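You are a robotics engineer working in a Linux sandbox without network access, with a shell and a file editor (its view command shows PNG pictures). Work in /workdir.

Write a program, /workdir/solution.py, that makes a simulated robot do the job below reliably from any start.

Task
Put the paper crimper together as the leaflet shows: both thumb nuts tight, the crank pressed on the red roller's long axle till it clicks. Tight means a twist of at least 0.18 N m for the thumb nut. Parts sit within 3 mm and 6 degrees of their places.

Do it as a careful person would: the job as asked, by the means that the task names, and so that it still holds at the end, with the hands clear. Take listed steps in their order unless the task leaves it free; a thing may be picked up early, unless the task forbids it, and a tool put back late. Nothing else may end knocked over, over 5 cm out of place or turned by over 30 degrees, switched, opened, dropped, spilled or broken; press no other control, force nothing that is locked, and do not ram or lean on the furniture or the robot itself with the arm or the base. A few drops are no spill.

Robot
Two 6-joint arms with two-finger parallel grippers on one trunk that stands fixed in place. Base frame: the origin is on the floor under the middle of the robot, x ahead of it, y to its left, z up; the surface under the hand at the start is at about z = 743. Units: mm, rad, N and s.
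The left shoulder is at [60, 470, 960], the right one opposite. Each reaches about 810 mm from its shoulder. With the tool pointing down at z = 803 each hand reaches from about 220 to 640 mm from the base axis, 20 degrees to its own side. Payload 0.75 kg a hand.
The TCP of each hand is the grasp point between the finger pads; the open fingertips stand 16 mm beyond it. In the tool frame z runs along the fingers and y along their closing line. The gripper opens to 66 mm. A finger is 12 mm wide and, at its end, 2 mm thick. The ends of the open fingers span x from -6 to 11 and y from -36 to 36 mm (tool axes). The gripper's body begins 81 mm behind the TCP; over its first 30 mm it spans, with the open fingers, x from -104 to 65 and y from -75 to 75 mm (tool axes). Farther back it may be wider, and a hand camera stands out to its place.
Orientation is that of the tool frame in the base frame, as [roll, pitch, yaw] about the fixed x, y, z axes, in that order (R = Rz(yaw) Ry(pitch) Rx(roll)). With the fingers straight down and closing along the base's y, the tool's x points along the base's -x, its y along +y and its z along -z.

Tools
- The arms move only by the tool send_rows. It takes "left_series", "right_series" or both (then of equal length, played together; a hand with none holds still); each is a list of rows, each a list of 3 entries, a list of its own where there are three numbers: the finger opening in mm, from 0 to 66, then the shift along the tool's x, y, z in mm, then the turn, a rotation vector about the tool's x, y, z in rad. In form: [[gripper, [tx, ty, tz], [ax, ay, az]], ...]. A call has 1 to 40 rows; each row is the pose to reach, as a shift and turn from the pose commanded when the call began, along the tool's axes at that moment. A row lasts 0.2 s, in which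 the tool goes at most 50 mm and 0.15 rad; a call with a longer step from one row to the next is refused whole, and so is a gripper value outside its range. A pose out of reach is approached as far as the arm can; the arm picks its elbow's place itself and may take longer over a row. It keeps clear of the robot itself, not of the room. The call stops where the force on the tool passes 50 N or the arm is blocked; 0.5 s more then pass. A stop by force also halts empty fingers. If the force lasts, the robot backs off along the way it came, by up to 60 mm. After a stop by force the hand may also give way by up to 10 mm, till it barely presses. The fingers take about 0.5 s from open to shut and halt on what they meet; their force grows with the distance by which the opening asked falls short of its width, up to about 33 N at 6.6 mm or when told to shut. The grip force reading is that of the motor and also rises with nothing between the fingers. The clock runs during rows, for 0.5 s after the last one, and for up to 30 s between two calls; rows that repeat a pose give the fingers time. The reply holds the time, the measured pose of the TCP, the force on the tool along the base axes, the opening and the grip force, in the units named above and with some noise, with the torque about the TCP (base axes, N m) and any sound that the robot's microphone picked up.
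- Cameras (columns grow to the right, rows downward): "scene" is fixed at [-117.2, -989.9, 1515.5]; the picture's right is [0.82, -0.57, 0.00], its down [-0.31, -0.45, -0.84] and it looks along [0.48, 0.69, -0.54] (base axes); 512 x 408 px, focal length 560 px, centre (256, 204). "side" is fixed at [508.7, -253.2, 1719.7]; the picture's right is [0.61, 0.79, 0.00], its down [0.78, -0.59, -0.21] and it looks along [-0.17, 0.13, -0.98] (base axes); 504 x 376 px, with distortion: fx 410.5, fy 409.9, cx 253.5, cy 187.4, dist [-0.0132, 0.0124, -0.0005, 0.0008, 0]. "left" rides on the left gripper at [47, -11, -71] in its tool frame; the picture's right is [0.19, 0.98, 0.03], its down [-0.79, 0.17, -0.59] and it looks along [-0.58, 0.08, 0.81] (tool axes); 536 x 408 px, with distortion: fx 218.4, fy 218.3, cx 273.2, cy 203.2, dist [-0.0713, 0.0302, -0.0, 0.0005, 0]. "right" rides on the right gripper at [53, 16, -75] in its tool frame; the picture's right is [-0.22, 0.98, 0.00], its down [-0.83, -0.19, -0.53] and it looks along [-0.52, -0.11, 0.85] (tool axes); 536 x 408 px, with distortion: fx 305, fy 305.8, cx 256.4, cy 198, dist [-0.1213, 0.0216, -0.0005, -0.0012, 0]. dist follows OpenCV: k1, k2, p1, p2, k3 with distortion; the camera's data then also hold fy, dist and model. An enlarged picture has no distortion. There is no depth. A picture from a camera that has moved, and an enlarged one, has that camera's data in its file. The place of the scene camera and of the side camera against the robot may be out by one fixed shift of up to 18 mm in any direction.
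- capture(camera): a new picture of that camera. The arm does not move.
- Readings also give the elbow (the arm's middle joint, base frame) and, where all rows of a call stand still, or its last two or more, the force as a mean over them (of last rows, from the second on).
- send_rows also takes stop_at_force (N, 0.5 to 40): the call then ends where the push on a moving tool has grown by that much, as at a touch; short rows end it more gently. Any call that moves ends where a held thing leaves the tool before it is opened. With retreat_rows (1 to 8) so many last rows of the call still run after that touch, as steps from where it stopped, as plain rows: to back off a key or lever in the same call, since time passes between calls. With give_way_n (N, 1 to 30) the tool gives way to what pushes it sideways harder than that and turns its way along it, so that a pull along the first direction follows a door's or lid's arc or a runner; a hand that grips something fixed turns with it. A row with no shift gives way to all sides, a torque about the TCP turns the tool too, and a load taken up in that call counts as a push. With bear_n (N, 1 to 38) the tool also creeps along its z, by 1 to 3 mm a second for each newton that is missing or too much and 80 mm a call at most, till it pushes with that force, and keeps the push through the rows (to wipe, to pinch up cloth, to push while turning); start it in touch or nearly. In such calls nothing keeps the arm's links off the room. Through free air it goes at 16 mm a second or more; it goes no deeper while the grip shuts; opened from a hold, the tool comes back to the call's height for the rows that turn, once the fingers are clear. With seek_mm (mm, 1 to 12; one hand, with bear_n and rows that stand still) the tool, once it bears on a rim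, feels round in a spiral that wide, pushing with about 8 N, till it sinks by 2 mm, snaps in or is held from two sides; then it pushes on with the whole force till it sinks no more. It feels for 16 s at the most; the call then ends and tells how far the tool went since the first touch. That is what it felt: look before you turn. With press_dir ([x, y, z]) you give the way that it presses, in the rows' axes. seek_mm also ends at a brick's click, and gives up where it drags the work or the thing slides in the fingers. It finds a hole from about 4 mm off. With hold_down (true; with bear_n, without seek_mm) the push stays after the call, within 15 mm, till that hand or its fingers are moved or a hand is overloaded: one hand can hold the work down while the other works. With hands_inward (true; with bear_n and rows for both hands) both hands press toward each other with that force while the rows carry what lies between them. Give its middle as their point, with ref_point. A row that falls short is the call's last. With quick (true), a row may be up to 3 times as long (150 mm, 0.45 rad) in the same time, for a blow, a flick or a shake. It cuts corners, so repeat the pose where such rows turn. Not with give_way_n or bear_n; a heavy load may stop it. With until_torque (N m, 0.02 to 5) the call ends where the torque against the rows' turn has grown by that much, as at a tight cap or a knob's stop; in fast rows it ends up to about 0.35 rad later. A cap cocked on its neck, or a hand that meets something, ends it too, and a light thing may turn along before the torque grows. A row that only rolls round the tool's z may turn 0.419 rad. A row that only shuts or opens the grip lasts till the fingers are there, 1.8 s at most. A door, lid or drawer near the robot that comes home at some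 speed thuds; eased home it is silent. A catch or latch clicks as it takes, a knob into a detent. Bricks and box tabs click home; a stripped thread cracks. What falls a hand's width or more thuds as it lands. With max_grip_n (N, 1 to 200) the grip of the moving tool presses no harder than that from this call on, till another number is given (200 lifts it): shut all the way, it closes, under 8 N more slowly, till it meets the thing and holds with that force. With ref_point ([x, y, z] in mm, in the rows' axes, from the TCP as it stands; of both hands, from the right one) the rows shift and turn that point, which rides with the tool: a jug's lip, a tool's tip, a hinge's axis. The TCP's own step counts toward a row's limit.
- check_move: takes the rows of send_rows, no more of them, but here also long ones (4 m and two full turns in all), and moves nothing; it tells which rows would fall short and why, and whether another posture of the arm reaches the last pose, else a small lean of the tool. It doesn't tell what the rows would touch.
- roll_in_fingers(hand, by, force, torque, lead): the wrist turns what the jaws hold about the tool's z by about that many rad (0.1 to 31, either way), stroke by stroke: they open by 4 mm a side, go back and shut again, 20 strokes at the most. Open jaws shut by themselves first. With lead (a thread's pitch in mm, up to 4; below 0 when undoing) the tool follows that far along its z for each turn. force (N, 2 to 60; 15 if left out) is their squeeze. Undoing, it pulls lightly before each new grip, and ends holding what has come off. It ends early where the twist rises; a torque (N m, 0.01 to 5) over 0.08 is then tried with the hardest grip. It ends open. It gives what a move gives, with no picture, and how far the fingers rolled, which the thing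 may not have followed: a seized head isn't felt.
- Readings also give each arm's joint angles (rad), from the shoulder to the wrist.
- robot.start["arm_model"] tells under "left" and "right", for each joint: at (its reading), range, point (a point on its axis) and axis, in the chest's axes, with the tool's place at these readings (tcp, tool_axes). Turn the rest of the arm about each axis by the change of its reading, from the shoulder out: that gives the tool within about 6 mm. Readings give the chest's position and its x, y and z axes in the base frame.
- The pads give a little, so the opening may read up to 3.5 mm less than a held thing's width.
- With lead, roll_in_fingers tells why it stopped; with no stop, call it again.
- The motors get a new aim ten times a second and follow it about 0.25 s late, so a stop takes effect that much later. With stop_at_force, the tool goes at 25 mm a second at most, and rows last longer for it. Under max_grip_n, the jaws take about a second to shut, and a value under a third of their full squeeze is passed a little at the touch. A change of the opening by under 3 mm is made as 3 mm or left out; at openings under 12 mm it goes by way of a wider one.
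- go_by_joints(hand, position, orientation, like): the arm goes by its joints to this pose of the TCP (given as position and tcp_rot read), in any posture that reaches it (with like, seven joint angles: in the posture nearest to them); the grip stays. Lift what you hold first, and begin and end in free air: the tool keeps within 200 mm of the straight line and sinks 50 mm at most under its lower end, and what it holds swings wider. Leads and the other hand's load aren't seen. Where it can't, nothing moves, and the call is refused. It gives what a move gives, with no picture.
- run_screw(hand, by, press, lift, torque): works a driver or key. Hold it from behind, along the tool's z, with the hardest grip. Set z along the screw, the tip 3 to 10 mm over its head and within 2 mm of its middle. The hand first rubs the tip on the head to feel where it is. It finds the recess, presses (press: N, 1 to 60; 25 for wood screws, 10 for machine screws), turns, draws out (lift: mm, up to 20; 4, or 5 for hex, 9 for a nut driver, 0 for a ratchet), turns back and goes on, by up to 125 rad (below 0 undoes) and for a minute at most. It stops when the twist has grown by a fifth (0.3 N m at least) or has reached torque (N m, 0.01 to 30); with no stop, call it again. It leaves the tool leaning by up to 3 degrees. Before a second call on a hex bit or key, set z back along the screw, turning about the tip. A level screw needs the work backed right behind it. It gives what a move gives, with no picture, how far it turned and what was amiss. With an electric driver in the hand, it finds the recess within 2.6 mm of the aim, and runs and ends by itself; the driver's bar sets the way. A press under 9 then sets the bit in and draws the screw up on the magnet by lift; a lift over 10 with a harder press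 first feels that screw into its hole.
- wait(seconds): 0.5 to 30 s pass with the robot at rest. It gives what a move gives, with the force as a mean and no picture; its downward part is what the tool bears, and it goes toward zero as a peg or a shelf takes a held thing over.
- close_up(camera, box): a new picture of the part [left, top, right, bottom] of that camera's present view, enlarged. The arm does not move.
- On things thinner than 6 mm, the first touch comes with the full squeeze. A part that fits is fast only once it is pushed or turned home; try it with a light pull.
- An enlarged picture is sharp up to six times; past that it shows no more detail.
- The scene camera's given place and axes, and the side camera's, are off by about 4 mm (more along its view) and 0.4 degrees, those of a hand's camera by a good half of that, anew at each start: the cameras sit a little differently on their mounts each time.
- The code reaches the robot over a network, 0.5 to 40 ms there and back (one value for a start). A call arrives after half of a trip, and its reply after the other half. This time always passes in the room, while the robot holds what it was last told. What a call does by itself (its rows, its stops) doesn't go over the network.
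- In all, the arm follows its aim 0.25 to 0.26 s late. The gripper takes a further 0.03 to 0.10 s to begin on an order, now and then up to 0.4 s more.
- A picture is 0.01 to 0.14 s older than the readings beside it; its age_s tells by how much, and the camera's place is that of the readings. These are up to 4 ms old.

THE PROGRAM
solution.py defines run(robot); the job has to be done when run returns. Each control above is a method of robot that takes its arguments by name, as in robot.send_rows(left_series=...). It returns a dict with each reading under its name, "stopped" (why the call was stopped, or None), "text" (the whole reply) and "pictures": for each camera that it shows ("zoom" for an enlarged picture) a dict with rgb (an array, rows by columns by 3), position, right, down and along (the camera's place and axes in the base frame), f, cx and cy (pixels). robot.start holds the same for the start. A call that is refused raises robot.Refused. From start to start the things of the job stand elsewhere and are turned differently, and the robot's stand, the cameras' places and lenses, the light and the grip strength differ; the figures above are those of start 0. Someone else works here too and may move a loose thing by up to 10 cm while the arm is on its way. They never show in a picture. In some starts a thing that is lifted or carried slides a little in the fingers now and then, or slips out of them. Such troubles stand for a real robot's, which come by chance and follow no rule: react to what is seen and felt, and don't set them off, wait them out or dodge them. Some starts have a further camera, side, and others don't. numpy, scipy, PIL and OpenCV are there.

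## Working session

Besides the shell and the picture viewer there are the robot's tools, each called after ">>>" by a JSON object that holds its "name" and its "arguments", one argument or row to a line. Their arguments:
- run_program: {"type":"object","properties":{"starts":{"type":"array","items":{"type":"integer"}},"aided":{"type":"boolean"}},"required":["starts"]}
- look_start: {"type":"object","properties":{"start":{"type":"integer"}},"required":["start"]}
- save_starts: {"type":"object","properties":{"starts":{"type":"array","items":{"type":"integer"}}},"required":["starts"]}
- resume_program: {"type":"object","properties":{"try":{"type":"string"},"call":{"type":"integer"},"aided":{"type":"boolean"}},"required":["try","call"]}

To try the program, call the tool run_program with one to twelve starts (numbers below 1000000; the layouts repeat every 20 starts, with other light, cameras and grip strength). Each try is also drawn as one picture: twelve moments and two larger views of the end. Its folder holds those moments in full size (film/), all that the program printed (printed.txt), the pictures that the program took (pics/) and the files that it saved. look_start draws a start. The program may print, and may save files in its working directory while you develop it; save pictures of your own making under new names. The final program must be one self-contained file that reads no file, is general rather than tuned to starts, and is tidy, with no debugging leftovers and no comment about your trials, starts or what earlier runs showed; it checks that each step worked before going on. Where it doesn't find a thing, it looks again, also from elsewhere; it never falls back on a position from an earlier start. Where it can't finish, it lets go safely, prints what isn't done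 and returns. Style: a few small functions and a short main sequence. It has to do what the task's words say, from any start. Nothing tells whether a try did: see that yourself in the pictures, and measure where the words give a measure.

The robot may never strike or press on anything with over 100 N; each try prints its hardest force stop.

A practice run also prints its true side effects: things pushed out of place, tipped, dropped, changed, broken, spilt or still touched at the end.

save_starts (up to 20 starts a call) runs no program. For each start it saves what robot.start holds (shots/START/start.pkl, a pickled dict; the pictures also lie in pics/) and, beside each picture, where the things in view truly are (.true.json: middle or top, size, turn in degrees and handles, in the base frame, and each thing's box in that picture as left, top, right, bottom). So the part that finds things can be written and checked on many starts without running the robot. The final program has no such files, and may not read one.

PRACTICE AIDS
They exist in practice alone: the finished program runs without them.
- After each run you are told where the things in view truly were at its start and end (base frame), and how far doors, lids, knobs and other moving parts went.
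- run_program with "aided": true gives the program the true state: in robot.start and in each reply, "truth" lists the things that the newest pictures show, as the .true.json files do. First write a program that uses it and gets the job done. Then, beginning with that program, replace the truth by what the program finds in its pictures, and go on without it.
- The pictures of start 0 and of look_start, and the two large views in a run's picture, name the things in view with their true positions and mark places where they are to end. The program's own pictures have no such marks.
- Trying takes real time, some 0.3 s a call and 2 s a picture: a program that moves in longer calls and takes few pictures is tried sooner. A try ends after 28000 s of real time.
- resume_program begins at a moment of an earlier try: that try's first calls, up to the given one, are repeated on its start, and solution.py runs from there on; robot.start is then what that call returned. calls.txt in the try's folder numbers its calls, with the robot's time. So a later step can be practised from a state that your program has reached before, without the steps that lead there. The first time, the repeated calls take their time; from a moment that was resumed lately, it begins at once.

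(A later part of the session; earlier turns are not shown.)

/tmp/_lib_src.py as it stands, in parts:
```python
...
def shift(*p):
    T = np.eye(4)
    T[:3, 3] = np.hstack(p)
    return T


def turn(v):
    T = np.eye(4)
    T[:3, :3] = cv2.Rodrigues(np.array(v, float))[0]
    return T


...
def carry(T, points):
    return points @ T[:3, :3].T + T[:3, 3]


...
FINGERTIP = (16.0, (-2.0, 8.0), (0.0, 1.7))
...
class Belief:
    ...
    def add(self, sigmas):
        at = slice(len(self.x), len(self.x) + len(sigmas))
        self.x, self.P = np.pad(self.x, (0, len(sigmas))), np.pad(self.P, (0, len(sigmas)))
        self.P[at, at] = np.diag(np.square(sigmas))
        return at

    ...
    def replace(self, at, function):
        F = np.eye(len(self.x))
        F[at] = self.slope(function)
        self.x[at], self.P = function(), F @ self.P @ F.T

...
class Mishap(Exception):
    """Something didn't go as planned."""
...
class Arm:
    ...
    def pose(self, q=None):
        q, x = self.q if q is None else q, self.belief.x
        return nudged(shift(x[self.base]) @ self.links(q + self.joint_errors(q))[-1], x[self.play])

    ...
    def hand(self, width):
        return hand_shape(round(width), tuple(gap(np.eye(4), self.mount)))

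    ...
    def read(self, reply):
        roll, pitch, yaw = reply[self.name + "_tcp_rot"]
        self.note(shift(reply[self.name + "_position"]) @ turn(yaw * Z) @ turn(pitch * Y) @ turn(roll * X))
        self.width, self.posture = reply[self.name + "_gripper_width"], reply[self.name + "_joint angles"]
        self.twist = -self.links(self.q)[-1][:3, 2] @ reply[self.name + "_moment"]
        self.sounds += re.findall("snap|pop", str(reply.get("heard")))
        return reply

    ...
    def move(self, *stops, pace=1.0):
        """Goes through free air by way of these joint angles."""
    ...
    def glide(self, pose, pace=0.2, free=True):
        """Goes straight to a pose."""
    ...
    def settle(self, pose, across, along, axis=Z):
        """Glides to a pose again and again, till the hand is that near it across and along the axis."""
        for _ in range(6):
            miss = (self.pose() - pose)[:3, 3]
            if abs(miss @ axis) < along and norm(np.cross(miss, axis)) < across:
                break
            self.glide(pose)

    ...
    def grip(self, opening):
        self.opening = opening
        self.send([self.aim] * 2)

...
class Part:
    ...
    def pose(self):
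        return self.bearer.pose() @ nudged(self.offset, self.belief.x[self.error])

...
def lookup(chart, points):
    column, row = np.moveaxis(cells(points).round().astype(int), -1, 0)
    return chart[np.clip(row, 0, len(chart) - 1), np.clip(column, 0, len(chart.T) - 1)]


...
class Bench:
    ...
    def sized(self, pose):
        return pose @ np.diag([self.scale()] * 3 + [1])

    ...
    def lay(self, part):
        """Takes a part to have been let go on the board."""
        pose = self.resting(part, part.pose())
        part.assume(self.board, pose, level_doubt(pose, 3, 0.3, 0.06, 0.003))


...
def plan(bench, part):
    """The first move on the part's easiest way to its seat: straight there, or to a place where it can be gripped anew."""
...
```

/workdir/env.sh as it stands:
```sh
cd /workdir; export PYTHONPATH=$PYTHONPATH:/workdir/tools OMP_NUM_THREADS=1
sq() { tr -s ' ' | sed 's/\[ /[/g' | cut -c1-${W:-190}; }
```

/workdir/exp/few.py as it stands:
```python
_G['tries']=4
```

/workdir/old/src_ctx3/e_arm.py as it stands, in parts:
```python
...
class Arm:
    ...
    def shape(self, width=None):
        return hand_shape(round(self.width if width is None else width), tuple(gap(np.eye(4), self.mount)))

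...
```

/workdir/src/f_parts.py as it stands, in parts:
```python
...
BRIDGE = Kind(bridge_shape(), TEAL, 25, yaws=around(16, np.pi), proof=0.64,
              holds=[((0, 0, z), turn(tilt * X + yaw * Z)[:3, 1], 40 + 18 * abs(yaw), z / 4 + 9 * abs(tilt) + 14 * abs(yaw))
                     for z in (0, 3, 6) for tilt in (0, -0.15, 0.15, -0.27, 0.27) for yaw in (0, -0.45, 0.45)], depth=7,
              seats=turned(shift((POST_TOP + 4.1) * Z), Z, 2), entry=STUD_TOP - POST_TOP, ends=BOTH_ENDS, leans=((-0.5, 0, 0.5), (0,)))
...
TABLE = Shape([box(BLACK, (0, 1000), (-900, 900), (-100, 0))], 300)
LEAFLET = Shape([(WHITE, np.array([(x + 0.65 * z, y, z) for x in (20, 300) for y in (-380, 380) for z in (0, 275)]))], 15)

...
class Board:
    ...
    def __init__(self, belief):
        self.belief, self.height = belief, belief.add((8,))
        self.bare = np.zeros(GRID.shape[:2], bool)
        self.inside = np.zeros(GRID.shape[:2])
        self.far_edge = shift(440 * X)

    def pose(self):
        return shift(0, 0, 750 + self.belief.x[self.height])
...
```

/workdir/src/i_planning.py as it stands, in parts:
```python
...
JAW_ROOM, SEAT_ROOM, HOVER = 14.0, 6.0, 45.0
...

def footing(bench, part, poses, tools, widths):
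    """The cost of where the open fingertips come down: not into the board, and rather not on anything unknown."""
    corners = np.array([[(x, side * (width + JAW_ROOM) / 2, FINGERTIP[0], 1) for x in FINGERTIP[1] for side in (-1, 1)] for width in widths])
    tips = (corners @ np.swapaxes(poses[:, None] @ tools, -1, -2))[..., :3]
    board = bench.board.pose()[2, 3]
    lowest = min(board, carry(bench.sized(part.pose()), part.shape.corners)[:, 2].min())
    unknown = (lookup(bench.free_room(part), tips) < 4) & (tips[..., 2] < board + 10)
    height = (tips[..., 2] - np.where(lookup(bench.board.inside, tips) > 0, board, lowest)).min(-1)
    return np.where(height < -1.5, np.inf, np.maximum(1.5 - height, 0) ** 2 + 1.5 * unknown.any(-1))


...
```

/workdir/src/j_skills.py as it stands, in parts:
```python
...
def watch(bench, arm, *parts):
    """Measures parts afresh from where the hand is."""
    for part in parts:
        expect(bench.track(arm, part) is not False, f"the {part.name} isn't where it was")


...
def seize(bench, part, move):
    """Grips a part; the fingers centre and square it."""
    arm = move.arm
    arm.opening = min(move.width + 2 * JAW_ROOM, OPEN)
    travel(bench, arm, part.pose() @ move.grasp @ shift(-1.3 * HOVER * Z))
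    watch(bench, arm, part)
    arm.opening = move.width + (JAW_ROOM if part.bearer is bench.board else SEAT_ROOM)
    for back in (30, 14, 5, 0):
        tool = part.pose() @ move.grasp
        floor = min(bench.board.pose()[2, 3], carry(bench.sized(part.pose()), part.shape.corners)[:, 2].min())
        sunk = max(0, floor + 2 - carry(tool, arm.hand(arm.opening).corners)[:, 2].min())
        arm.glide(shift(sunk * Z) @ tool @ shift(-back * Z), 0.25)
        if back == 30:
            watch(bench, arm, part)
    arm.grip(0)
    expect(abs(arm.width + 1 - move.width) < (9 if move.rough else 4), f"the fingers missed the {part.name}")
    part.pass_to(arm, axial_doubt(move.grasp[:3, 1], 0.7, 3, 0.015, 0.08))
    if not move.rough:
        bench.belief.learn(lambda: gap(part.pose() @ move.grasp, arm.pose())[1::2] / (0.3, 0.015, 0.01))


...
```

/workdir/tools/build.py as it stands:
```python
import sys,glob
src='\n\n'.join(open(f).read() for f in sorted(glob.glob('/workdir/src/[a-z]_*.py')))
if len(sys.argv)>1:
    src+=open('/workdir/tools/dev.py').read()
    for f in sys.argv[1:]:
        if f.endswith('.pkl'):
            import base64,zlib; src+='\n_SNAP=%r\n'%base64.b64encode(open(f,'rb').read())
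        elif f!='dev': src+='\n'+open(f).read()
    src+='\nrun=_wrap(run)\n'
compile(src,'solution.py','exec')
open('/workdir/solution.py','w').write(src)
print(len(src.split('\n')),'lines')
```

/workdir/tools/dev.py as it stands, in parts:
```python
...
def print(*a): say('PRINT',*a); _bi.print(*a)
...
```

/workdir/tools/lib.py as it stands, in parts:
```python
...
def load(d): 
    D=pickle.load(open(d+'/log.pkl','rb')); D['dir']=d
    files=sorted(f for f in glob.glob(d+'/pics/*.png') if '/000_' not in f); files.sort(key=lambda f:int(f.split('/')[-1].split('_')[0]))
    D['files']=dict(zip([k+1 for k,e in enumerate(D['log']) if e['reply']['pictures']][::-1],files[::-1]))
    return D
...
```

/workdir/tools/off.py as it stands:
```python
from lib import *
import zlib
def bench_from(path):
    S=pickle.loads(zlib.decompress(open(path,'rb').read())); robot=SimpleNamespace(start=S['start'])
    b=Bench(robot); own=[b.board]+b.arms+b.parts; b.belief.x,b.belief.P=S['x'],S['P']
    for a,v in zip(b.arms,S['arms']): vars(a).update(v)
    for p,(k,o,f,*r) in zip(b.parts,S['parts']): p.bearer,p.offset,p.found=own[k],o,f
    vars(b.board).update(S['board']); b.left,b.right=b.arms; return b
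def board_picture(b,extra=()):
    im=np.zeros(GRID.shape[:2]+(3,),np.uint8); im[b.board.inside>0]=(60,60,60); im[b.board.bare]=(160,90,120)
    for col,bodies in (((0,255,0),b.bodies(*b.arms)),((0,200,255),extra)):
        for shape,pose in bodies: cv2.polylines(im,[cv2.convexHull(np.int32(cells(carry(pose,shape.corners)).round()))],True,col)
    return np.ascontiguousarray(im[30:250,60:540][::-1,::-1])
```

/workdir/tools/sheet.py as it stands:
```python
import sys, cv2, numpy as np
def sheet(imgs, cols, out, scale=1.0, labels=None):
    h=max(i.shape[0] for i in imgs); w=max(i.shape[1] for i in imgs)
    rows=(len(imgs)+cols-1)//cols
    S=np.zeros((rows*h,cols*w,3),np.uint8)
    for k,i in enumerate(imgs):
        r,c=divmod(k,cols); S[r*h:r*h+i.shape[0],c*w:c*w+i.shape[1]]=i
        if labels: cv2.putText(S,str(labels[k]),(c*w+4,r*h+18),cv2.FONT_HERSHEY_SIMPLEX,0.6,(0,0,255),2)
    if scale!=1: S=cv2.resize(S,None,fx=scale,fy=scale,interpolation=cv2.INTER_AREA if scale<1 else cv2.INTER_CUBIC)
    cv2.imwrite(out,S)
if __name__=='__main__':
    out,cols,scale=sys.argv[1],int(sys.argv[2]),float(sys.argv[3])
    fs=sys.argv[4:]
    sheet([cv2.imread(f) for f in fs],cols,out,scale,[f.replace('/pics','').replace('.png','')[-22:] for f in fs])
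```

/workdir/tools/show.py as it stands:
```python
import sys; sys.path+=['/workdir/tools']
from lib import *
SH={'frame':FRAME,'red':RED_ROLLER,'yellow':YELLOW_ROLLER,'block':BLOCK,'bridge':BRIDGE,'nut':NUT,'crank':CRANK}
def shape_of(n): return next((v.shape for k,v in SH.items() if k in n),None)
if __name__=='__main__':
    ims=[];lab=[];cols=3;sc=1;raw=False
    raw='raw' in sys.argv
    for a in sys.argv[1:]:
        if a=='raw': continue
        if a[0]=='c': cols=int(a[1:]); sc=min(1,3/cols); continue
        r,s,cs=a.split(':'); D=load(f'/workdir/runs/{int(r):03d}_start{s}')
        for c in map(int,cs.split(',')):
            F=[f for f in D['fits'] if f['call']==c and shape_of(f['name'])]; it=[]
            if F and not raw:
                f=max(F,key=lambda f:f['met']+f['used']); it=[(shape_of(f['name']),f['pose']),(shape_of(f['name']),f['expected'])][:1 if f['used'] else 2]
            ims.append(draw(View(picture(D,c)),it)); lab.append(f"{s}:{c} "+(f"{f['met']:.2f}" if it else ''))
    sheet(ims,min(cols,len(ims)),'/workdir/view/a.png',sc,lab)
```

```bash
. /workdir/env.sh; cd /workdir; tools/lg 022 137 350 362; echo; tools/lg 021 125 678 688; echo;  tools/lg 021 130 168 177; echo; tools/lg 022 151 720 740; python tools/show.py 22:141:326,333,339,341 22:151:428,430 raw c3
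```

```text
[351] saw bridge met 0.89 shown 0.92 chi 3 off [-6. 1.3 7. -0.3 -0.2 -0.1]
[351] PLAN bridge right [531.2 -219.3 760.8] up [-0. -0. 1.] w 37.9 lean [-0.4 0.4] [-0. -0.] seat [346. -4.]
[353] saw bridge met 0.88 shown 0.72 chi 1 off [-0.4 0.3 0.7 -0. -0.4 0.2]
[354] glide [-0.2 -1.2 -0.7 0. -0.2 -0.] [-0. -0. 2.]
[355] saw bridge met 0.88 shown 0.71 chi 5 off [-0.5 0.3 -0.4 -0. -0.1 0.1]
[356] glide [-0.5 -1.4 -2. -0.1 0.3 -0.] [-4. -3. 2.]
[357] glide [0.3 -0.8 -0.1 -0. -0. 0.] [-0. -0. 2.]
[358] glide [2.6 1.8 2. 0.4 -0.7 0.] [0. 0. 3.]
[359] grip 37.0
[360] TEXT stopped in row 4 (right hand): the held thing left the tool*
[361] anchor [-0.4 -0.2 0.1 -0.1 0.1 -0.1] [-6. -3. -0.]
[361] PRINT Trouble: the right arm stopped: stopped in row 4 (right hand): the held thing left the tool; the commanded pose is now the measured one
[362] anchor [0. -0. 0.1 0. 0. 0.] [-3. -2. -0.]

[678] saw crank met 0.62 shown 1.00 chi 2 off [0.2 -0.1 1.3 0. 0.5 0.5]
[678] PLAN crank left [475.9 249.6 756.3] up [0. 0. 1.] w 17.0 lean [0.1 -19.5] [19.5 -0.] seat [392. 19.]
[680] saw crank met 0.60 shown 0.91 chi 1 off [0.4 0.2 0. -0.7 0.1 0.2]
[681] glide [-0.9 -0.2 -0.3 -0.1 -0.1 -0.1] [1. -1. 2.]
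[682] saw crank met 0.55 shown 0.59 chi 0 off [0.1 -0.1 0. -0.5 0.1 0.2]
[683] glide [0.4 0.2 0.6 -0.1 -0. 0.1] [2. -2. 3.]
[684] glide [0.7 0. -0.1 -0.1 -0. 0.1] [2. -1. 3.]
[685] glide [-0.5 0.2 -0.3 -0.1 -0. 0.2] [2. -0. 1.]
[686] grip 15.8
[687] TEXT stopped in row 4 (left hand): the held thing left the tool*
[688] anchor [0.2 0.4 0.1 -0. -0. -0.1] [-3. 1. -1.]
[688] PRINT Trouble: the left arm stopped: stopped in row 4 (left hand): the held thing left the tool; the commanded pose is now the measured one

[169] saw yellow roller met 0.77 shown 0.82 chi 3 off [0.6 0.6 0.1 -0. -0.7 0.]
[170] glide [-0.1 -0.7 1.3 0. 0.3 0.] [-7. 3. 2.]
[171] saw yellow roller met 0.77 shown 0.73 chi 6 off [-0.1 -0.4 0.5 -0. -0.6 0.]
[172] glide [0.3 0.5 0.4 -0.1 0. 0.1] [-6. 3. 3.]
[173] glide [-0.7 0.2 0.2 0.2 -0.2 -0.1] [-7. 4. 2.]
[174] glide [0.9 -0.1 0.1 0.2 -0.3 -0.1] [-7. 4. 3.]
[175] grip 27.8
[176] TEXT stopped in row 4 (left hand): the held thing left the tool*
[177] anchor [1. -1.3 5.6 -0.4 -0.8 0.] [-5. 3. 2.]
[177] PRINT Trouble: the left arm stopped: stopped in row 4 (left hand): the held thing left the tool; the commanded pose is now the measured one

[720] saw bridge met 0.65 shown 0.85 chi 0 off [-0.1 0.1 0.2 0. 0. 0.2]
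[721] glide [1.4 0.8 1.2 0.3 -0.4 -0.1] [1. 1. 2.]
[722] glide [0.3 -0. -0.7 -0.1 0. 0.1] [-1. -1. 1.]
[723] glide [0.8 1.1 0.6 0.1 0.1 0.1] [2. 0. 1.]
[724] glide [1.3 1.4 4. 0.2 -0.1 -0.1] [3. 2. 10.]
[725] saw frame met 0.83 shown 0.57 chi 0 off [0.1 -0.2 0. 0. -0. -0.]
[726] saw bridge met 0.66 shown 0.84 chi 0 off [-0.1 -0.1 -0.4 -0.1 0.2 0.1]
[727] glide [1.3 1.3 8.1 0.3 -0.5 -0.] [1. 2. 15.]
[728] saw frame met 0.84 shown 0.56 chi 0 off [0. -0.1 -0. 0. -0. -0.]
[729] saw bridge met 0.65 shown 0.84 chi 0 off [0.1 -0.1 0. -0.1 0.1 0.]
[729] PRINT Trouble: the bridge doesn't go in
[729] PRINT Not fitted: bridge, first nut, second nut, crank
[730] anchor [0. 0.1 -0.1 0.2 0.1 -0.] [-0. -0. 1.]
[731] grip 37.9
[732] glide [-1.4 0.1 -0.4 0.1 0.1 -0.1] [1. 0. -5.]
[733] anchor [0.2 0.4 0.1 -0. -0.2 0.] [2. -0. 0.]
[735] glide [0.9 0.9 -5.3 0.1 0.5 0.3] [10. -9. 1.]
[738] TEXT heard: thud, thud|stopped in row 15 (right hand): the held thing left the tool*
[739] anchor [-1.1 0. 2. 0.1 -0.5 -0.] [3. -0. 0.]
[739] cpu 132.05
```

View /workdir/view/a.png

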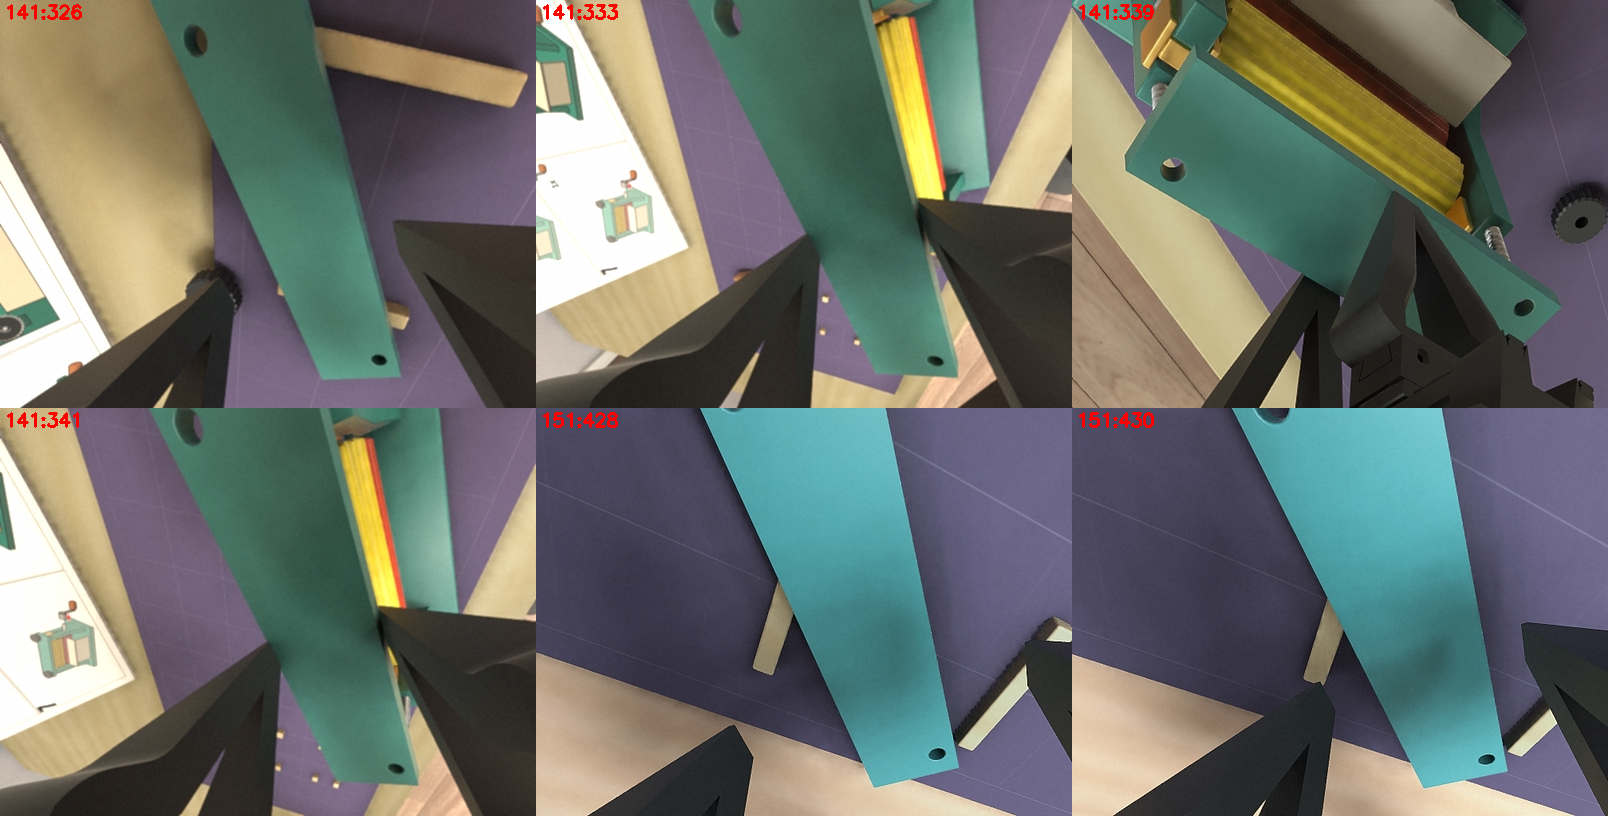

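```bash
. /workdir/env.sh; cd /workdir; cat tools/lib.py | head -40; cat > exp/t31.py <<'E'
import sys; sys.path+=['/workdir/tools']
from lib import *
import glob
for d in sorted(glob.glob('/workdir/runs/0[12]*')):
    try: D=pickle.load(open(d+'/log.pkl','rb'))
    except: continue
    was='board'; row=[]
    for i,e in enumerate(D['log']):
        m=e.get('move')
        if not m or 'bridge' not in m.get('parts',{}): continue
        T,by=m['parts']['bridge']
        if by==m['arm']:
            w=e['reply'][by+'_gripper_width']
            tips=carry(inv(T)@m['tool'],np.array([[3,-19,16],[3,19,16.]]))
            lost='left the tool' in e['reply']['text']
            if was!=by: row.append([i+1,(3.8-tips[:,2]).round(1),None,''])
            row[-1][2]=(3.8-tips[:,2]).round(1); row[-1][3]+='LOST'*lost
            was=by
        elif by in('board','frame'): was=by
    for r in row: print(d[14:],*r)
E
python exp/t31.py; python - <<'E'
import json,glob,numpy as np
for s in range(20):
    fs=glob.glob(f'/workdir/shots/{s}/**/*.true.json',recursive=True)
    for f in fs:
        T=json.load(open(f)); T=T if isinstance(T,list) else T.get('things',T)
        b=[t for t in T if 'bridge' in t['name']]
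        if b:
            b=b[0]; c=np.array(b.get('centre',b.get('middle'))); 
            d=[(np.hypot(c[0]-60,c[1]-y),np.degrees(np.arctan2(c[1]-y,c[0]-60))) for y in(470,-470)]
            print(s,c,np.round(min(d)),{k:v for k,v in b.items() if 'turn' in k or 'yaw' in k}); break
E
```

```text
import glob
_src=''.join(open(f).read()+'\n\n' for f in sorted(glob.glob('/workdir/src/[a-y]_*.py')))
open('/tmp/_lib_src.py','w').write(_src)
exec(compile(_src,'/tmp/_lib_src.py','exec'))
import pickle,sys,time
from sheet import sheet
np.set_printoptions(precision=2,suppress=True,linewidth=200,legacy='1.25')
def campose(p):
    T=np.eye(4); T[:3,:3]=np.array([p['right'],p['down'],p['along']]).T; return placed(turn(turn_vector(T)),np.array(p['position']))
def draw(view,items,z=1,crop=None):
    im=cv2.resize((view.rgb-15).astype(np.uint8)[...,::-1],None,fx=z,fy=z,interpolation=cv2.INTER_CUBIC).copy()
    for k,(M,T) in enumerate(items):
        for u in view.pixels(carry(T,M.outline(inv(T)[:3,3])[0])):
            if np.abs(u).max()<3000: cv2.circle(im,tuple((((u+.5)*z-.5)*16).astype(int)),int(9*z),[(0,0,255),(0,255,0),(255,255,0)][k%3],-1,cv2.LINE_AA,4)
    if crop:
        M,T=items[0]; u=view.pixels(carry(T,M.corners))*z; c=(u.min(0)+u.max(0))/2; h=int(min(np.ptp(u,axis=0).max()*1.15,900*z))
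        im=cv2.resize(cv2.getRectSubPix(im,(h,h),tuple(c)),(crop,crop),interpolation=cv2.INTER_AREA)
    return im
def shots(word,pat='runs/005_*'):
    for d in sorted(glob.glob(pat)):
        D=pickle.load(open(d+'/log.pkl','rb')); n=int(d.split('start')[1])
        s=[t for t in D['start']['truth'] if 'board' in t['name']][0]['size'][0]/840
        last=D['start']
        for e in D['log']:
            if e['call']=='send_rows': last=e['reply']
            if e['call']=='close_up' and word in e['note']['name']:
                yield dict(n=n,s=s,cam=e['args']['camera'],t=e['note'],pic=e['reply']['pictures']['zoom'],read=last,start=D['start'])
def load(d): 
    D=pickle.load(open(d+'/log.pkl','rb')); D['dir']=d
    files=sorted(f for f in glob.glob(d+'/pics/*.png') if '/000_' not in f); files.sort(key=lambda f:int(f.split('/')[-1].split('_')[0]))
    D['files']=dict(zip([k+1 for k,e in enumerate(D['log']) if e['reply']['pictures']][::-1],files[::-1]))
    return D
def picture(D,call):
    p=dict(list(D['log'][call-1]['reply']['pictures'].values())[0]); p['rgb']=cv2.imread(D['files'][call])[...,::-1]; return p
018_start87 331 [10.9 10.9] [11.8 11.3] 
019_start109 260 [11.3 11.3] [11.4 11.5] 
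019_start87 281 [10.5 10.5] [10.3 10.3] 
020_start120 351 [12.4 12.4] [12.2 12.4] 
020_start122 326 [12.3 12.3] [12.  12.3] 
020_start123 302 [10.5 10.5] [ 9.8 10. ] 
021_start124 323 [10.8 10.9] [10.8 10.9] 
021_start125 352 [11.5 11.5] [9.4 9.5] 
021_start126 335 [10.3 10.4] [ 9.9 10.5] 
021_start130 352 [4.6 4.6] [4.5 5.2] 
021_start131 481 [7.1 7.1] [6.9 6.9] 
022_start132 314 [11.7 11.7] [8.9 9. ] 
022_start133 562 [10.5 10.5] [10.2 10.7] 
022_start134 331 [12.7 12.7] [12.2 12.1] 
022_start135 296 [9.5 9.5] [8.3 8.5] 
022_start137 361 [9.5 9.5] [9.5 9.5] 
022_start137 386 [11.1 11.1] [9.5 9.3] 
022_start141 331 [ 0.9 11. ] [ 0.1 10.8] 
022_start141 403 [3. 3.] [2.6 2.6] 
022_start141 533 [3.8 3.8] [4.6 4.4] 
022_start141 624 [3.7 3.7] [4.5 4.3] 
022_start151 435 [5.1 5.2] [5.1 5.2] 
022_start151 563 [7.2 7.2] [7.2 7.2] 
022_start151 664 [4.9 4.9] [3.1 3.2] 
0 [ 503. -364.  764.] [456.  13.] {'yaw': 80.0}
1 [ 600. -127.  751.] [640.  32.] {'yaw': 128.0}
2 [ 471. -264.  758.] [460.  27.] {'yaw': 91.0}
3 [ 593. -142.  752.] [626.  32.] {'yaw': 91.0}
4 [ 544. -207.  752.] [551.  29.] {'yaw': -89.0}
5 [ 526. -337.  759.] [485.  16.] {'yaw': -104.0}
6 [ 484. -325.  770.] [448.  19.] {'yaw': 96.0}
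7 [ 595. -228.  767.] [587.  24.] {'yaw': 109.0}
8 [ 533. -165.  760.] [563.  33.] {'yaw': 84.0}
9 [ 528. -214.  762.] [533.  29.] {'yaw': -83.0}
10 [ 539. -284.  749.] [514.  21.] {'yaw': 16.0}
11 [ 584. -215.  749.] [583.  26.] {'yaw': 51.0}
12 [ 533. -217.  752.] [536.  28.] {'yaw': 76.0}
13 [ 570. -178.  756.] [588.  30.] {'yaw': 105.0}
14 [ 549. -149.  765.] [585.  33.] {'yaw': -80.0}
15 [ 531. -281.  753.] [508.  22.] {'yaw': -84.0}
16 [ 343. -410.  754.] [289.  12.] {'yaw': -89.0}
17 [ 532. -213.  761.] [537.  29.] {'yaw': -87.0}
18 [ 525. -298.  766.] [496.  20.] {'yaw': -83.0}
19 [ 489. -171.  750.] [523.  35.] {'yaw': 81.0}
```

```bash
. /workdir/env.sh; cd /workdir; tools/ev 022 136 | tail; tools/lg 022 136 | grep -n -B6 "no hand" | head -40; cat > exp/t32.py <<'E'
import sys; sys.path+=['/workdir/tools']
from off import *
b=bench_from('/workdir/runs/022_start136/snap_at_secondblock.pkl')
p=b.blocks[1]; print(p.pose(), b.board.pose()[2,3], lookup(b.board.inside,p.pose()[:3,3]))
cv2.imwrite('/workdir/view/a.png',cv2.resize(board_picture(b),None,fx=2,fy=2))
try:
    m=plan(b,p); print(m.arm.name,m.width,m.seat)
except Mishap as e: print(e)
E
python exp/t32.py
```

```text
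[145] SLID [274 -137] -102
[153] PLAN red roller right [293.4 42.6 756.9] lean [0 0] [0 23.2] seat [274 -137]
[204] PLAN yellow roller right [373.7 23.5 757.7] lean [-8.8 -4.5] [9.9 -0] seat [275 -137]
[255] PLAN first block right [255.3 -289 753.3] lean [-0.1 0] [0 0] seat [261 -196]
[300] MISSED False second block by right ['0.13/1.00', '0.41/1.00', '0.41/1.00']
[303] PRINT Trouble: no hand can take the part to its seat
[319] PRINT Trouble: no hand can take the part to its seat
[334] PRINT Trouble: no hand can take the part to its seat
[349] PRINT Trouble: no hand can take the part to its seat
[349] PRINT Not fitted: second block, bridge, first nut, second nut, crank
209-[298] SITS first block True let go at [-0.2 0.1 1.2 -0.1 0.2 0.6] seen [-0. -0.6 -0.4 0.1 1.9 0.8]
210-[298] SNAP at_secondblock 298
211-[300] MISSED False second block by right ['0.13/1.00', '0.41/1.00', '0.41/1.00']
212-[301] examine second block [435. -476. 751.] 0.75 1.00
213-[301] saw block met 0.75 shown 1.00 chi 2 off [0. -10.6 0. 0.2 -0. -0.7]
214-[303] saw block met 0.76 shown 1.00 chi 1 off [-0.9 -1.1 0.4 0. 0.6 0.9]
215:[303] PRINT Trouble: no hand can take the part to its seat
--
219-[312] saw frame met 0.74 shown 0.72 chi 16 off [2. -0.9 0.5 -0.2 -0.3 0.4]
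220-[313] rate frame [78 27]
221-[316] saw block met 0.72 shown 1.00 chi 7 off [-1.5 -0.8 -0.4 -0.1 0.1 -0.6]
222-[317] examine second block [432. -481. 741.] 0.72 1.00
223-[317] saw block met 0.72 shown 1.00 chi 3 off [-0. -11.9 -0. -0.5 0. -0.8]
224-[319] saw block met 0.68 shown 1.00 chi 3 off [2.2 -4.9 0.8 0.4 -0.3 0.2]
225:[319] PRINT Trouble: no hand can take the part to its seat
--
229-[328] saw frame met 0.74 shown 0.85 chi 12 off [0.5 -1.9 -0.1 -0.3 -0.2 -0.2]
230-[329] rate frame [77 42]
231-[331] saw block met 0.76 shown 1.00 chi 13 off [-0.8 -1.3 2.5 0. -0.6 0.6]
232-[332] examine second block [432. -481. 741.] 0.72 1.00
233-[332] saw block met 0.72 shown 1.00 chi 3 off [0. -12.5 -0. 0.3 0. 0.6]
234-[334] saw block met 0.76 shown 1.00 chi 26 off [3.6 -0.9 -0.5 0.1 1.5 0.1]
235:[334] PRINT Trouble: no hand can take the part to its seat
--
239-[343] saw frame met 0.75 shown 0.71 chi 3 off [0.9 -0.5 0.3 0. -0.2 -0.]
240-[344] rate frame [85 29]
241-[346] saw block met 0.72 shown 1.00 chi 11 off [-2.2 -0.8 1.2 -0.2 -0.3 -0.6]
242-[347] examine second block [432. -480. 740.] 0.72 1.00
243-[347] saw block met 0.72 shown 1.00 chi 3 off [-0. -12.2 0. -0. 0. -0.4]
244-[349] saw block met 0.68 shown 1.00 chi 1 off [-0.1 -3.2 0.2 -0. -0.6 0.8]
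245:[349] PRINT Trouble: no hand can take the part to its seat
[[  -0.03   -0.49    0.87  435.23]
 [  -0.04   -0.87   -0.49 -475.67]
 [   1.     -0.05    0.01  750.75]
 [   0.      0.      0.      1.  ]] 742.1691209888127 -23.044456
no hand can take the part to its seat
```

View /workdir/view/a.png

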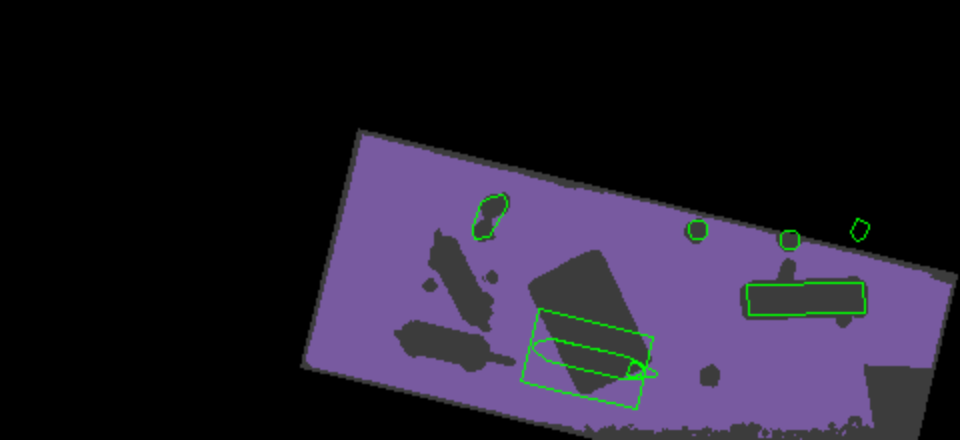

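```bash
. /workdir/env.sh; cd /workdir; ls shots/16 shots/16/*; python - <<'E'
import json,glob,numpy as np
np.set_printoptions(precision=0,suppress=True)
for s in range(20):
    fs=glob.glob(f'/workdir/shots/{s}/**/*.true.json',recursive=True); A={}
    for f in fs:
        T=json.load(open(f)); T=T if isinstance(T,list) else T.get('things',T)
        for t in T: A[(t['name'],tuple(t['centre']))]=t
    B=[t for t in A.values() if 'board' in t['name']][0]
    a=np.radians((B['yaw']+45)%90-45); R=np.array([[np.cos(a),np.sin(a),0],[-np.sin(a),np.cos(a),0],[0,0,1]])
    half=min(B['size'][:2])/2
    out=[(t['name'][:9],(R@(np.array(t['centre'])-B['centre'])-[half,0,0]).round().tolist()) for t in A.values() if t is not B and (R@(np.array(t['centre'])-B['centre']))[0]>half-8]
    print(s,B['centre'],B['size'],B['yaw'],out)
E
python - <<'E'
import sys; sys.path+=['/workdir/tools']
from lib import *
import glob
ims=[cv2.imread(glob.glob(f'/workdir/shots/{s}/pics/*scene.png')[0]) for s in (16,5,1,3,7,11)]
sheet(ims,3,'/workdir/view/a.png',1,list(map(str,(16,5,1,3,7,11))))
E
```

```text
shots/16/start.pkl

shots/16:
pics
start.pkl

shots/16/pics:
000_left.json
000_left.png
000_left.true.json
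000_right.json
000_right.png
000_right.true.json
000_scene.json
000_scene.png
000_scene.true.json
000_side.json
000_side.png
000_side.true.json
0 [446.0, -148.0, 751.0] [809.0, 318.0, 16.0] -97.0 []
1 [460.0, 57.0, 739.0] [783.0, 308.0, 16.0] -81.0 [('thumb nut', [-5.0, -158.0, 7.0])]
2 [427.0, -32.0, 745.0] [821.0, 323.0, 17.0] -100.0 []
3 [440.0, 62.0, 740.0] [790.0, 310.0, 16.0] -75.0 []
4 [445.0, 11.0, 740.0] [803.0, 316.0, 16.0] -89.0 []
5 [487.0, -104.0, 747.0] [793.0, 311.0, 16.0] -104.0 [('crimper l', [136.0, -51.0, 124.0])]
6 [406.0, -114.0, 758.0] [804.0, 316.0, 16.0] -99.0 [('crimper l', [170.0, 46.0, 124.0])]
7 [475.0, -35.0, 756.0] [793.0, 311.0, 16.0] -75.0 []
8 [448.0, 43.0, 748.0] [825.0, 324.0, 17.0] -92.0 []
9 [405.0, -7.0, 750.0] [807.0, 317.0, 16.0] -83.0 [('crimper l', [124.0, 31.0, 124.0])]
10 [490.0, -62.0, 740.0] [808.0, 317.0, 16.0] -97.0 []
11 [452.0, 6.0, 739.0] [812.0, 319.0, 16.0] -80.0 [('crimper l', [177.0, 60.0, 125.0])]
12 [420.0, 15.0, 740.0] [822.0, 323.0, 17.0] -88.0 [('crimper l', [143.0, 111.0, 124.0])]
13 [464.0, 54.0, 743.0] [822.0, 323.0, 17.0] -83.0 []
14 [412.0, 58.0, 753.0] [832.0, 327.0, 17.0] -80.0 [('crimper l', [163.0, 5.0, 124.0])]
15 [407.0, -79.0, 741.0] [834.0, 328.0, 17.0] -87.0 []
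16 [315.0, -196.0, 742.0] [779.0, 306.0, 16.0] -105.0 [('bearing b', [28.0, -250.0, 1.0]), ('thumb nut', [-4.0, -163.0, 7.0]), ('crimper l', [148.0, 70.0, 125.0])]
17 [436.0, 17.0, 749.0] [796.0, 313.0, 16.0] -85.0 [('crimper l', [156.0, 63.0, 125.0])]
18 [479.0, -45.0, 753.0] [839.0, 330.0, 17.0] -102.0 []
19 [448.0, 65.0, 738.0] [809.0, 318.0, 16.0] -100.0 []
```

View /workdir/view/a.png

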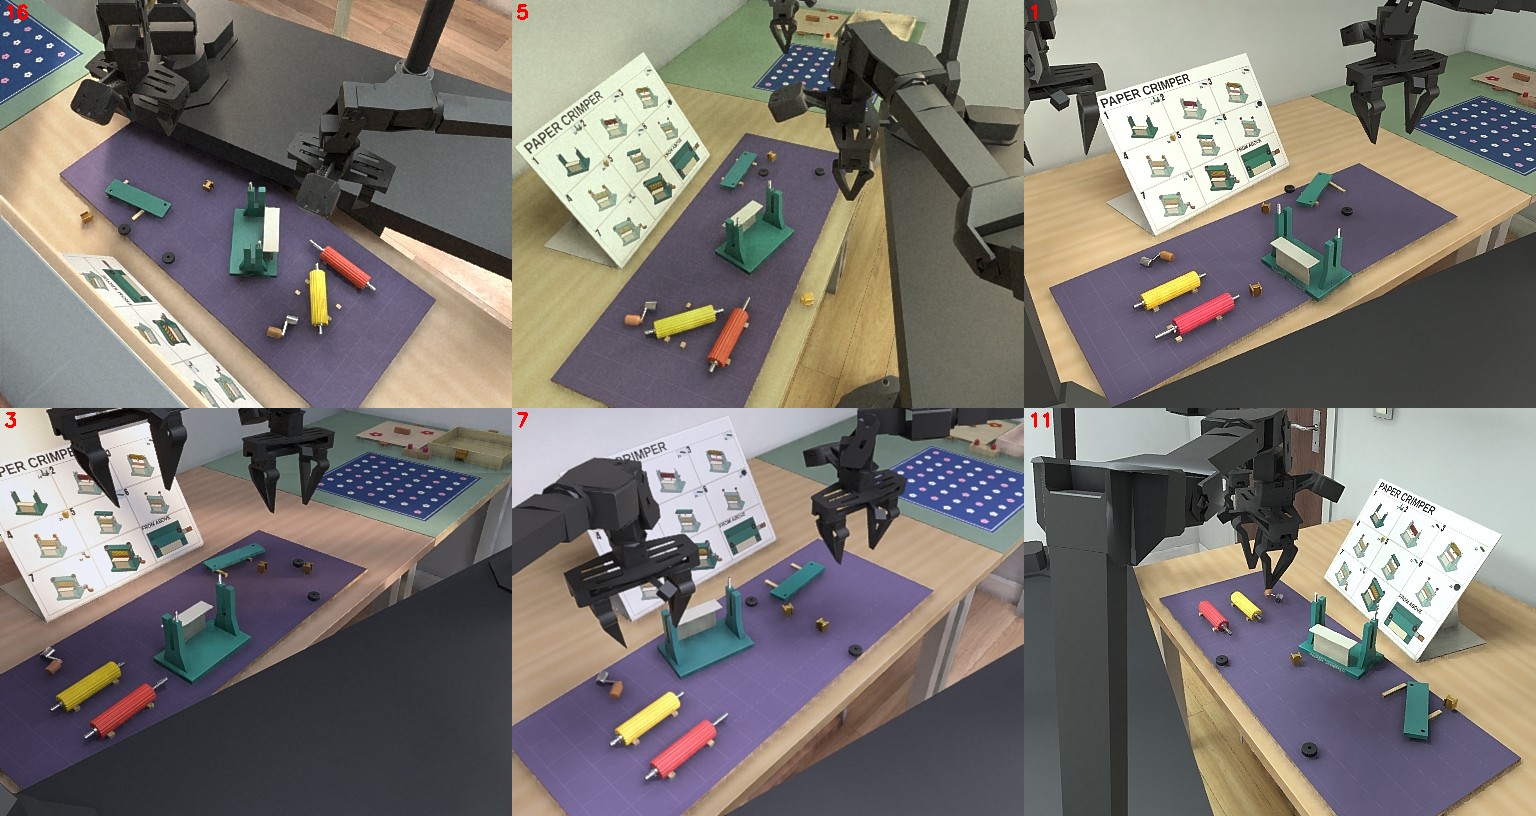

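```bash
. /workdir/env.sh; cd /workdir; cat tools/ed.py; python - <<'E'
import sys; sys.path+=['/workdir/tools']
def sub(f,a,b):
    p='/workdir/src/'+f; s=open(p).read(); assert s.count(a)==1,(f,a,s.count(a)); open(p,'w').write(s.replace(a,b))
sub('f_parts.py','for y in (-380, 380) for z in (0, 275)]','for y in (-380, 380) for z in (45, 275)]')
sub('f_parts.py','''              holds=[((0, 0, z), turn(tilt * X + yaw * Z)[:3, 1], 40 + 18 * abs(yaw), z / 4 + 9 * abs(tilt) + 14 * abs(yaw))
                     for z in (0, 3, 6) for tilt in (0, -0.15, 0.15, -0.27, 0.27) for yaw in (0, -0.45, 0.45)], depth=7,''',
'''              holds=[((x, 0, z), turn(tilt * X + yaw * Z)[:3, 1], 40 + 18 * abs(yaw), np.abs([x, z, tilt, yaw]) @ (0.05, 0.4, 14, 10))
                     for x in (0, -14, 14) for z in (0, 3.5) for tilt in (0, -0.13, 0.13) for yaw in (0, -0.45, 0.45)], depth=7,''')
sub('f_parts.py','''        self.far_edge = shift(440 * X)
''','''        self.far_edge = shift(440 * X)
        self.snags = np.zeros((0, 3))  # Here fingertips have come down on something.
''')
sub('i_planning.py','''    height = (tips[..., 2] - np.where(lookup(bench.board.inside, tips) > 0, board, lowest)).min(-1)
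    return np.where(height < -1.5, np.inf, np.maximum(1.5 - height, 0) ** 2 + 1.5 * unknown.any(-1))''',
'''    snagged = (norm(tips[..., None, :] - bench.board.snags, axis=-1) < 5).any(-1)
    height = (tips[..., 2] - np.where(lookup(bench.board.inside, tips) > 0, board, lowest)).min(-1)
    return np.where(height < -2, np.inf, np.maximum(1 - height, 0) ** 2 + 2 * unknown.any(-1) + 1.5 * snagged.sum(-1))''')
sub('i_planning.py','''def footing(bench, part, poses, tools, widths):
    """The cost of where the open fingertips come down: not into the board, and rather not on anything unknown."""
    corners = np.array([[(x, side * (width + JAW_ROOM) / 2, FINGERTIP[0], 1) for x in FINGERTIP[1] for side in (-1, 1)] for width in widths])
    tips = (corners @ np.swapaxes(poses[:, None] @ tools, -1, -2))[..., :3]
''','''def fingertips(tools, widths):
    """The four corners of the fingertips, for each tool pose with its opening."""
    corners = [[(x, side * width / 2, FINGERTIP[0], 1) for x in FINGERTIP[1] for side in (-1, 1)] for width in widths]
    return (corners @ np.swapaxes(tools, -1, -2))[..., :3]


def footing(bench, part, poses, tools, widths):
    """The cost of where the open fingertips come down: not into the board, and rather not on anything unknown."""
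    tips = fingertips(poses[:, None] @ tools, np.add(widths, JAW_ROOM))
''')
sub('j_skills.py','''    for back in (30, 14, 5, 0):
        tool = part.pose() @ move.grasp
        floor = min(bench.board.pose()[2, 3], carry(bench.sized(part.pose()), part.shape.corners)[:, 2].min())
        sunk = max(0, floor + 2 - carry(tool, arm.hand(arm.opening).corners)[:, 2].min())
        arm.glide(shift(sunk * Z) @ tool @ shift(-back * Z), 0.25)
        if back == 30:
            watch(bench, arm, part)
    arm.grip(0)
''','''    arm.glide(part.pose() @ move.grasp @ shift(-30 * Z), 0.25)
    watch(bench, arm, part)
    tool = part.pose() @ move.grasp
    tips, = fingertips(tool, [arm.opening])
    floor = min(bench.board.pose()[2, 3], carry(bench.sized(part.pose()), part.shape.corners)[:, 2].min())
    tool = shift(max(0, floor + 1.2 - tips[:, 2].min()) * Z) @ tool
    for back in (14, 5):
        arm.glide(tool @ shift(-back * Z), 0.25)
    arm.settle(tool, 2.0, 1.0)
    if (arm.pose() - tool)[2, 3] > 2:
        bench.board.snags = np.vstack([bench.board.snags, tips])
        raise Mishap(f"the fingers don't get round the {part.name}")
    arm.grip(0)
''')
E
cat > exp/t32.py <<'E'
import sys; sys.path+=['/workdir/tools']
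from off import *
def show(b,p):
    t=time.time()
    try: m=plan(b,p)
    except Mishap as e: return print(p.name,e)
    tips=carry(m.grasp,np.array([[3,-19,16],[3,19,16.]]))
    print(p.name,m.arm.name,'w',round(m.width,1),'lean',-57*(p.pose()@m.grasp)[:2,2],'axis',m.grasp[:3,1],'tips',tips[:,[0,2]].ravel(),'seat' if m.seat is not None else m.place[:2,3],round(time.time()-t,1))
b=bench_from('/workdir/runs/022_start136/snap_at_secondblock.pkl'); show(b,b.blocks[1]); show(b,b.nuts[0]); show(b,b.nuts[1])
import glob
for f in sorted(glob.glob('/workdir/runs/022*/snap_at_bridge.pkl')):
    b=bench_from(f); print(f[14:26],end=' '); show(b,b.bridge)
    b.lay(b.bridge); print('   flat',end=' '); show(b,b.bridge)
E
python exp/t32.py
```

```text
import glob
def sub(a,b,p=None):
    hits=[f for f in ([p] if p else glob.glob('/workdir/src/*.py')) if a in open(f).read()]
    assert len(hits)==1 and open(hits[0]).read().count(a)==1,(len(hits),a)
    s=open(hits[0]).read(); open(hits[0],'w').write(s.replace(a,b))
def redef(head,new):
    """replace the def/class that begins with head (with its indentation) by new"""
    hits=[f for f in glob.glob('/workdir/src/*.py') if '\n'+head in open(f).read()]; assert len(hits)==1,(head,hits)
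    L=open(hits[0]).read().split('\n'); I=[k for k,l in enumerate(L) if l.startswith(head)]; assert len(I)==1,head
    i=I[0]; ind=len(head)-len(head.lstrip()); j=i+1
    while j<len(L) and (not L[j].strip() or len(L[j])-len(L[j].lstrip())>ind): j+=1
    if new:
        while not L[j-1].strip(): j-=1
    open(hits[0],'w').write('\n'.join(L[:i]+(new.strip('\n').split('\n') if new else [])+L[j:]))
second block right w 16.4 lean [-10.36   2.55] axis [0. 1. 0.] tips [-0.26  4.32 -0.26  4.32] [ 325.  -287.5] 5.2
first nut right w 24.1 lean [ 0.02 -0.03] axis [-0.5   0.87  0.  ] tips [ 9.07 -4.15 -9.93 -4.15] seat 0.7
second nut right w 24.1 lean [-0.01 -0.  ] axis [ 0.5  -0.87  0.  ] tips [-9.93  4.61  9.07  4.61] [ 350. -225.] 1.6
022_start132 bridge right w 39.2 lean [0.24 0.98] axis [0. 1. 0.] tips [-0.5 -7.  -0.5 -7. ] seat 0.5
   flat bridge right w 39.2 lean [-0. -0.] axis [0. 1. 0.] tips [-0.5  -3.57 -0.5  -3.57] seat 0.5
022_start133 bridge right w 39.2 lean [  5.2  -19.52] axis [0. 1. 0.] tips [ 1.92 -3.32  1.92 -3.32] seat 0.6
   flat bridge right w 39.2 lean [  5.   -18.84] axis [ 0. -1.  0.] tips [ 2.86 -2.98  2.86 -2.98] seat 0.6
022_start134 bridge right w 39.6 lean [-0.25  0.71] axis [0. 1. 0.] tips [-0.5 -7.  -0.5 -7. ] seat 0.4
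   flat bridge right w 39.6 lean [ 0. -0.] axis [0. 1. 0.] tips [-0.5  -3.53 -0.5  -3.53] seat 0.4
022_start135 bridge right w 39.6 lean [-2.97 28.09] axis [0. 1. 0.] tips [-3.93 -2.34 -3.93 -2.34] seat 0.5
   flat bridge right w 39.6 lean [-2.98 28.34] axis [0. 1. 0.] tips [-3.93 -2.34 -3.93 -2.34] seat 0.4
022_start137 bridge right w 37.9 lean [-0.06  0.52] axis [0. 1. 0.] tips [-0.5  -3.68 -0.5  -3.68] seat 0.5
   flat bridge right w 37.9 lean [ 0. -0.] axis [0. 1. 0.] tips [-0.5  -3.68 -0.5  -3.68] seat 0.5
022_start141 bridge right w 44.9 lean [-32.93  17.35] axis [ 0.43 -0.9  -0.  ] tips [-11.97  -2.42   4.56  -2.42] [ 450.  -237.5] 0.6
   flat bridge right w 44.9 lean [-32.57  16.79] axis [ 0.43 -0.9  -0.  ] tips [-11.97  -2.42   4.56  -2.42] [ 450.  -237.5] 0.5
022_start151 bridge right w 38.7 lean [-6.02 -6.65] axis [0. 1. 0.] tips [ 0.72 -6.98  0.72 -6.98] seat 0.5
   flat bridge right w 38.7 lean [-0. -0.] axis [0. 1. 0.] tips [-0.5  -3.62 -0.5  -3.62] seat 0.5
```

```bash
. /workdir/env.sh; cd /workdir; python tools/build.py exp/few.py
```

```text
1840 lines
```

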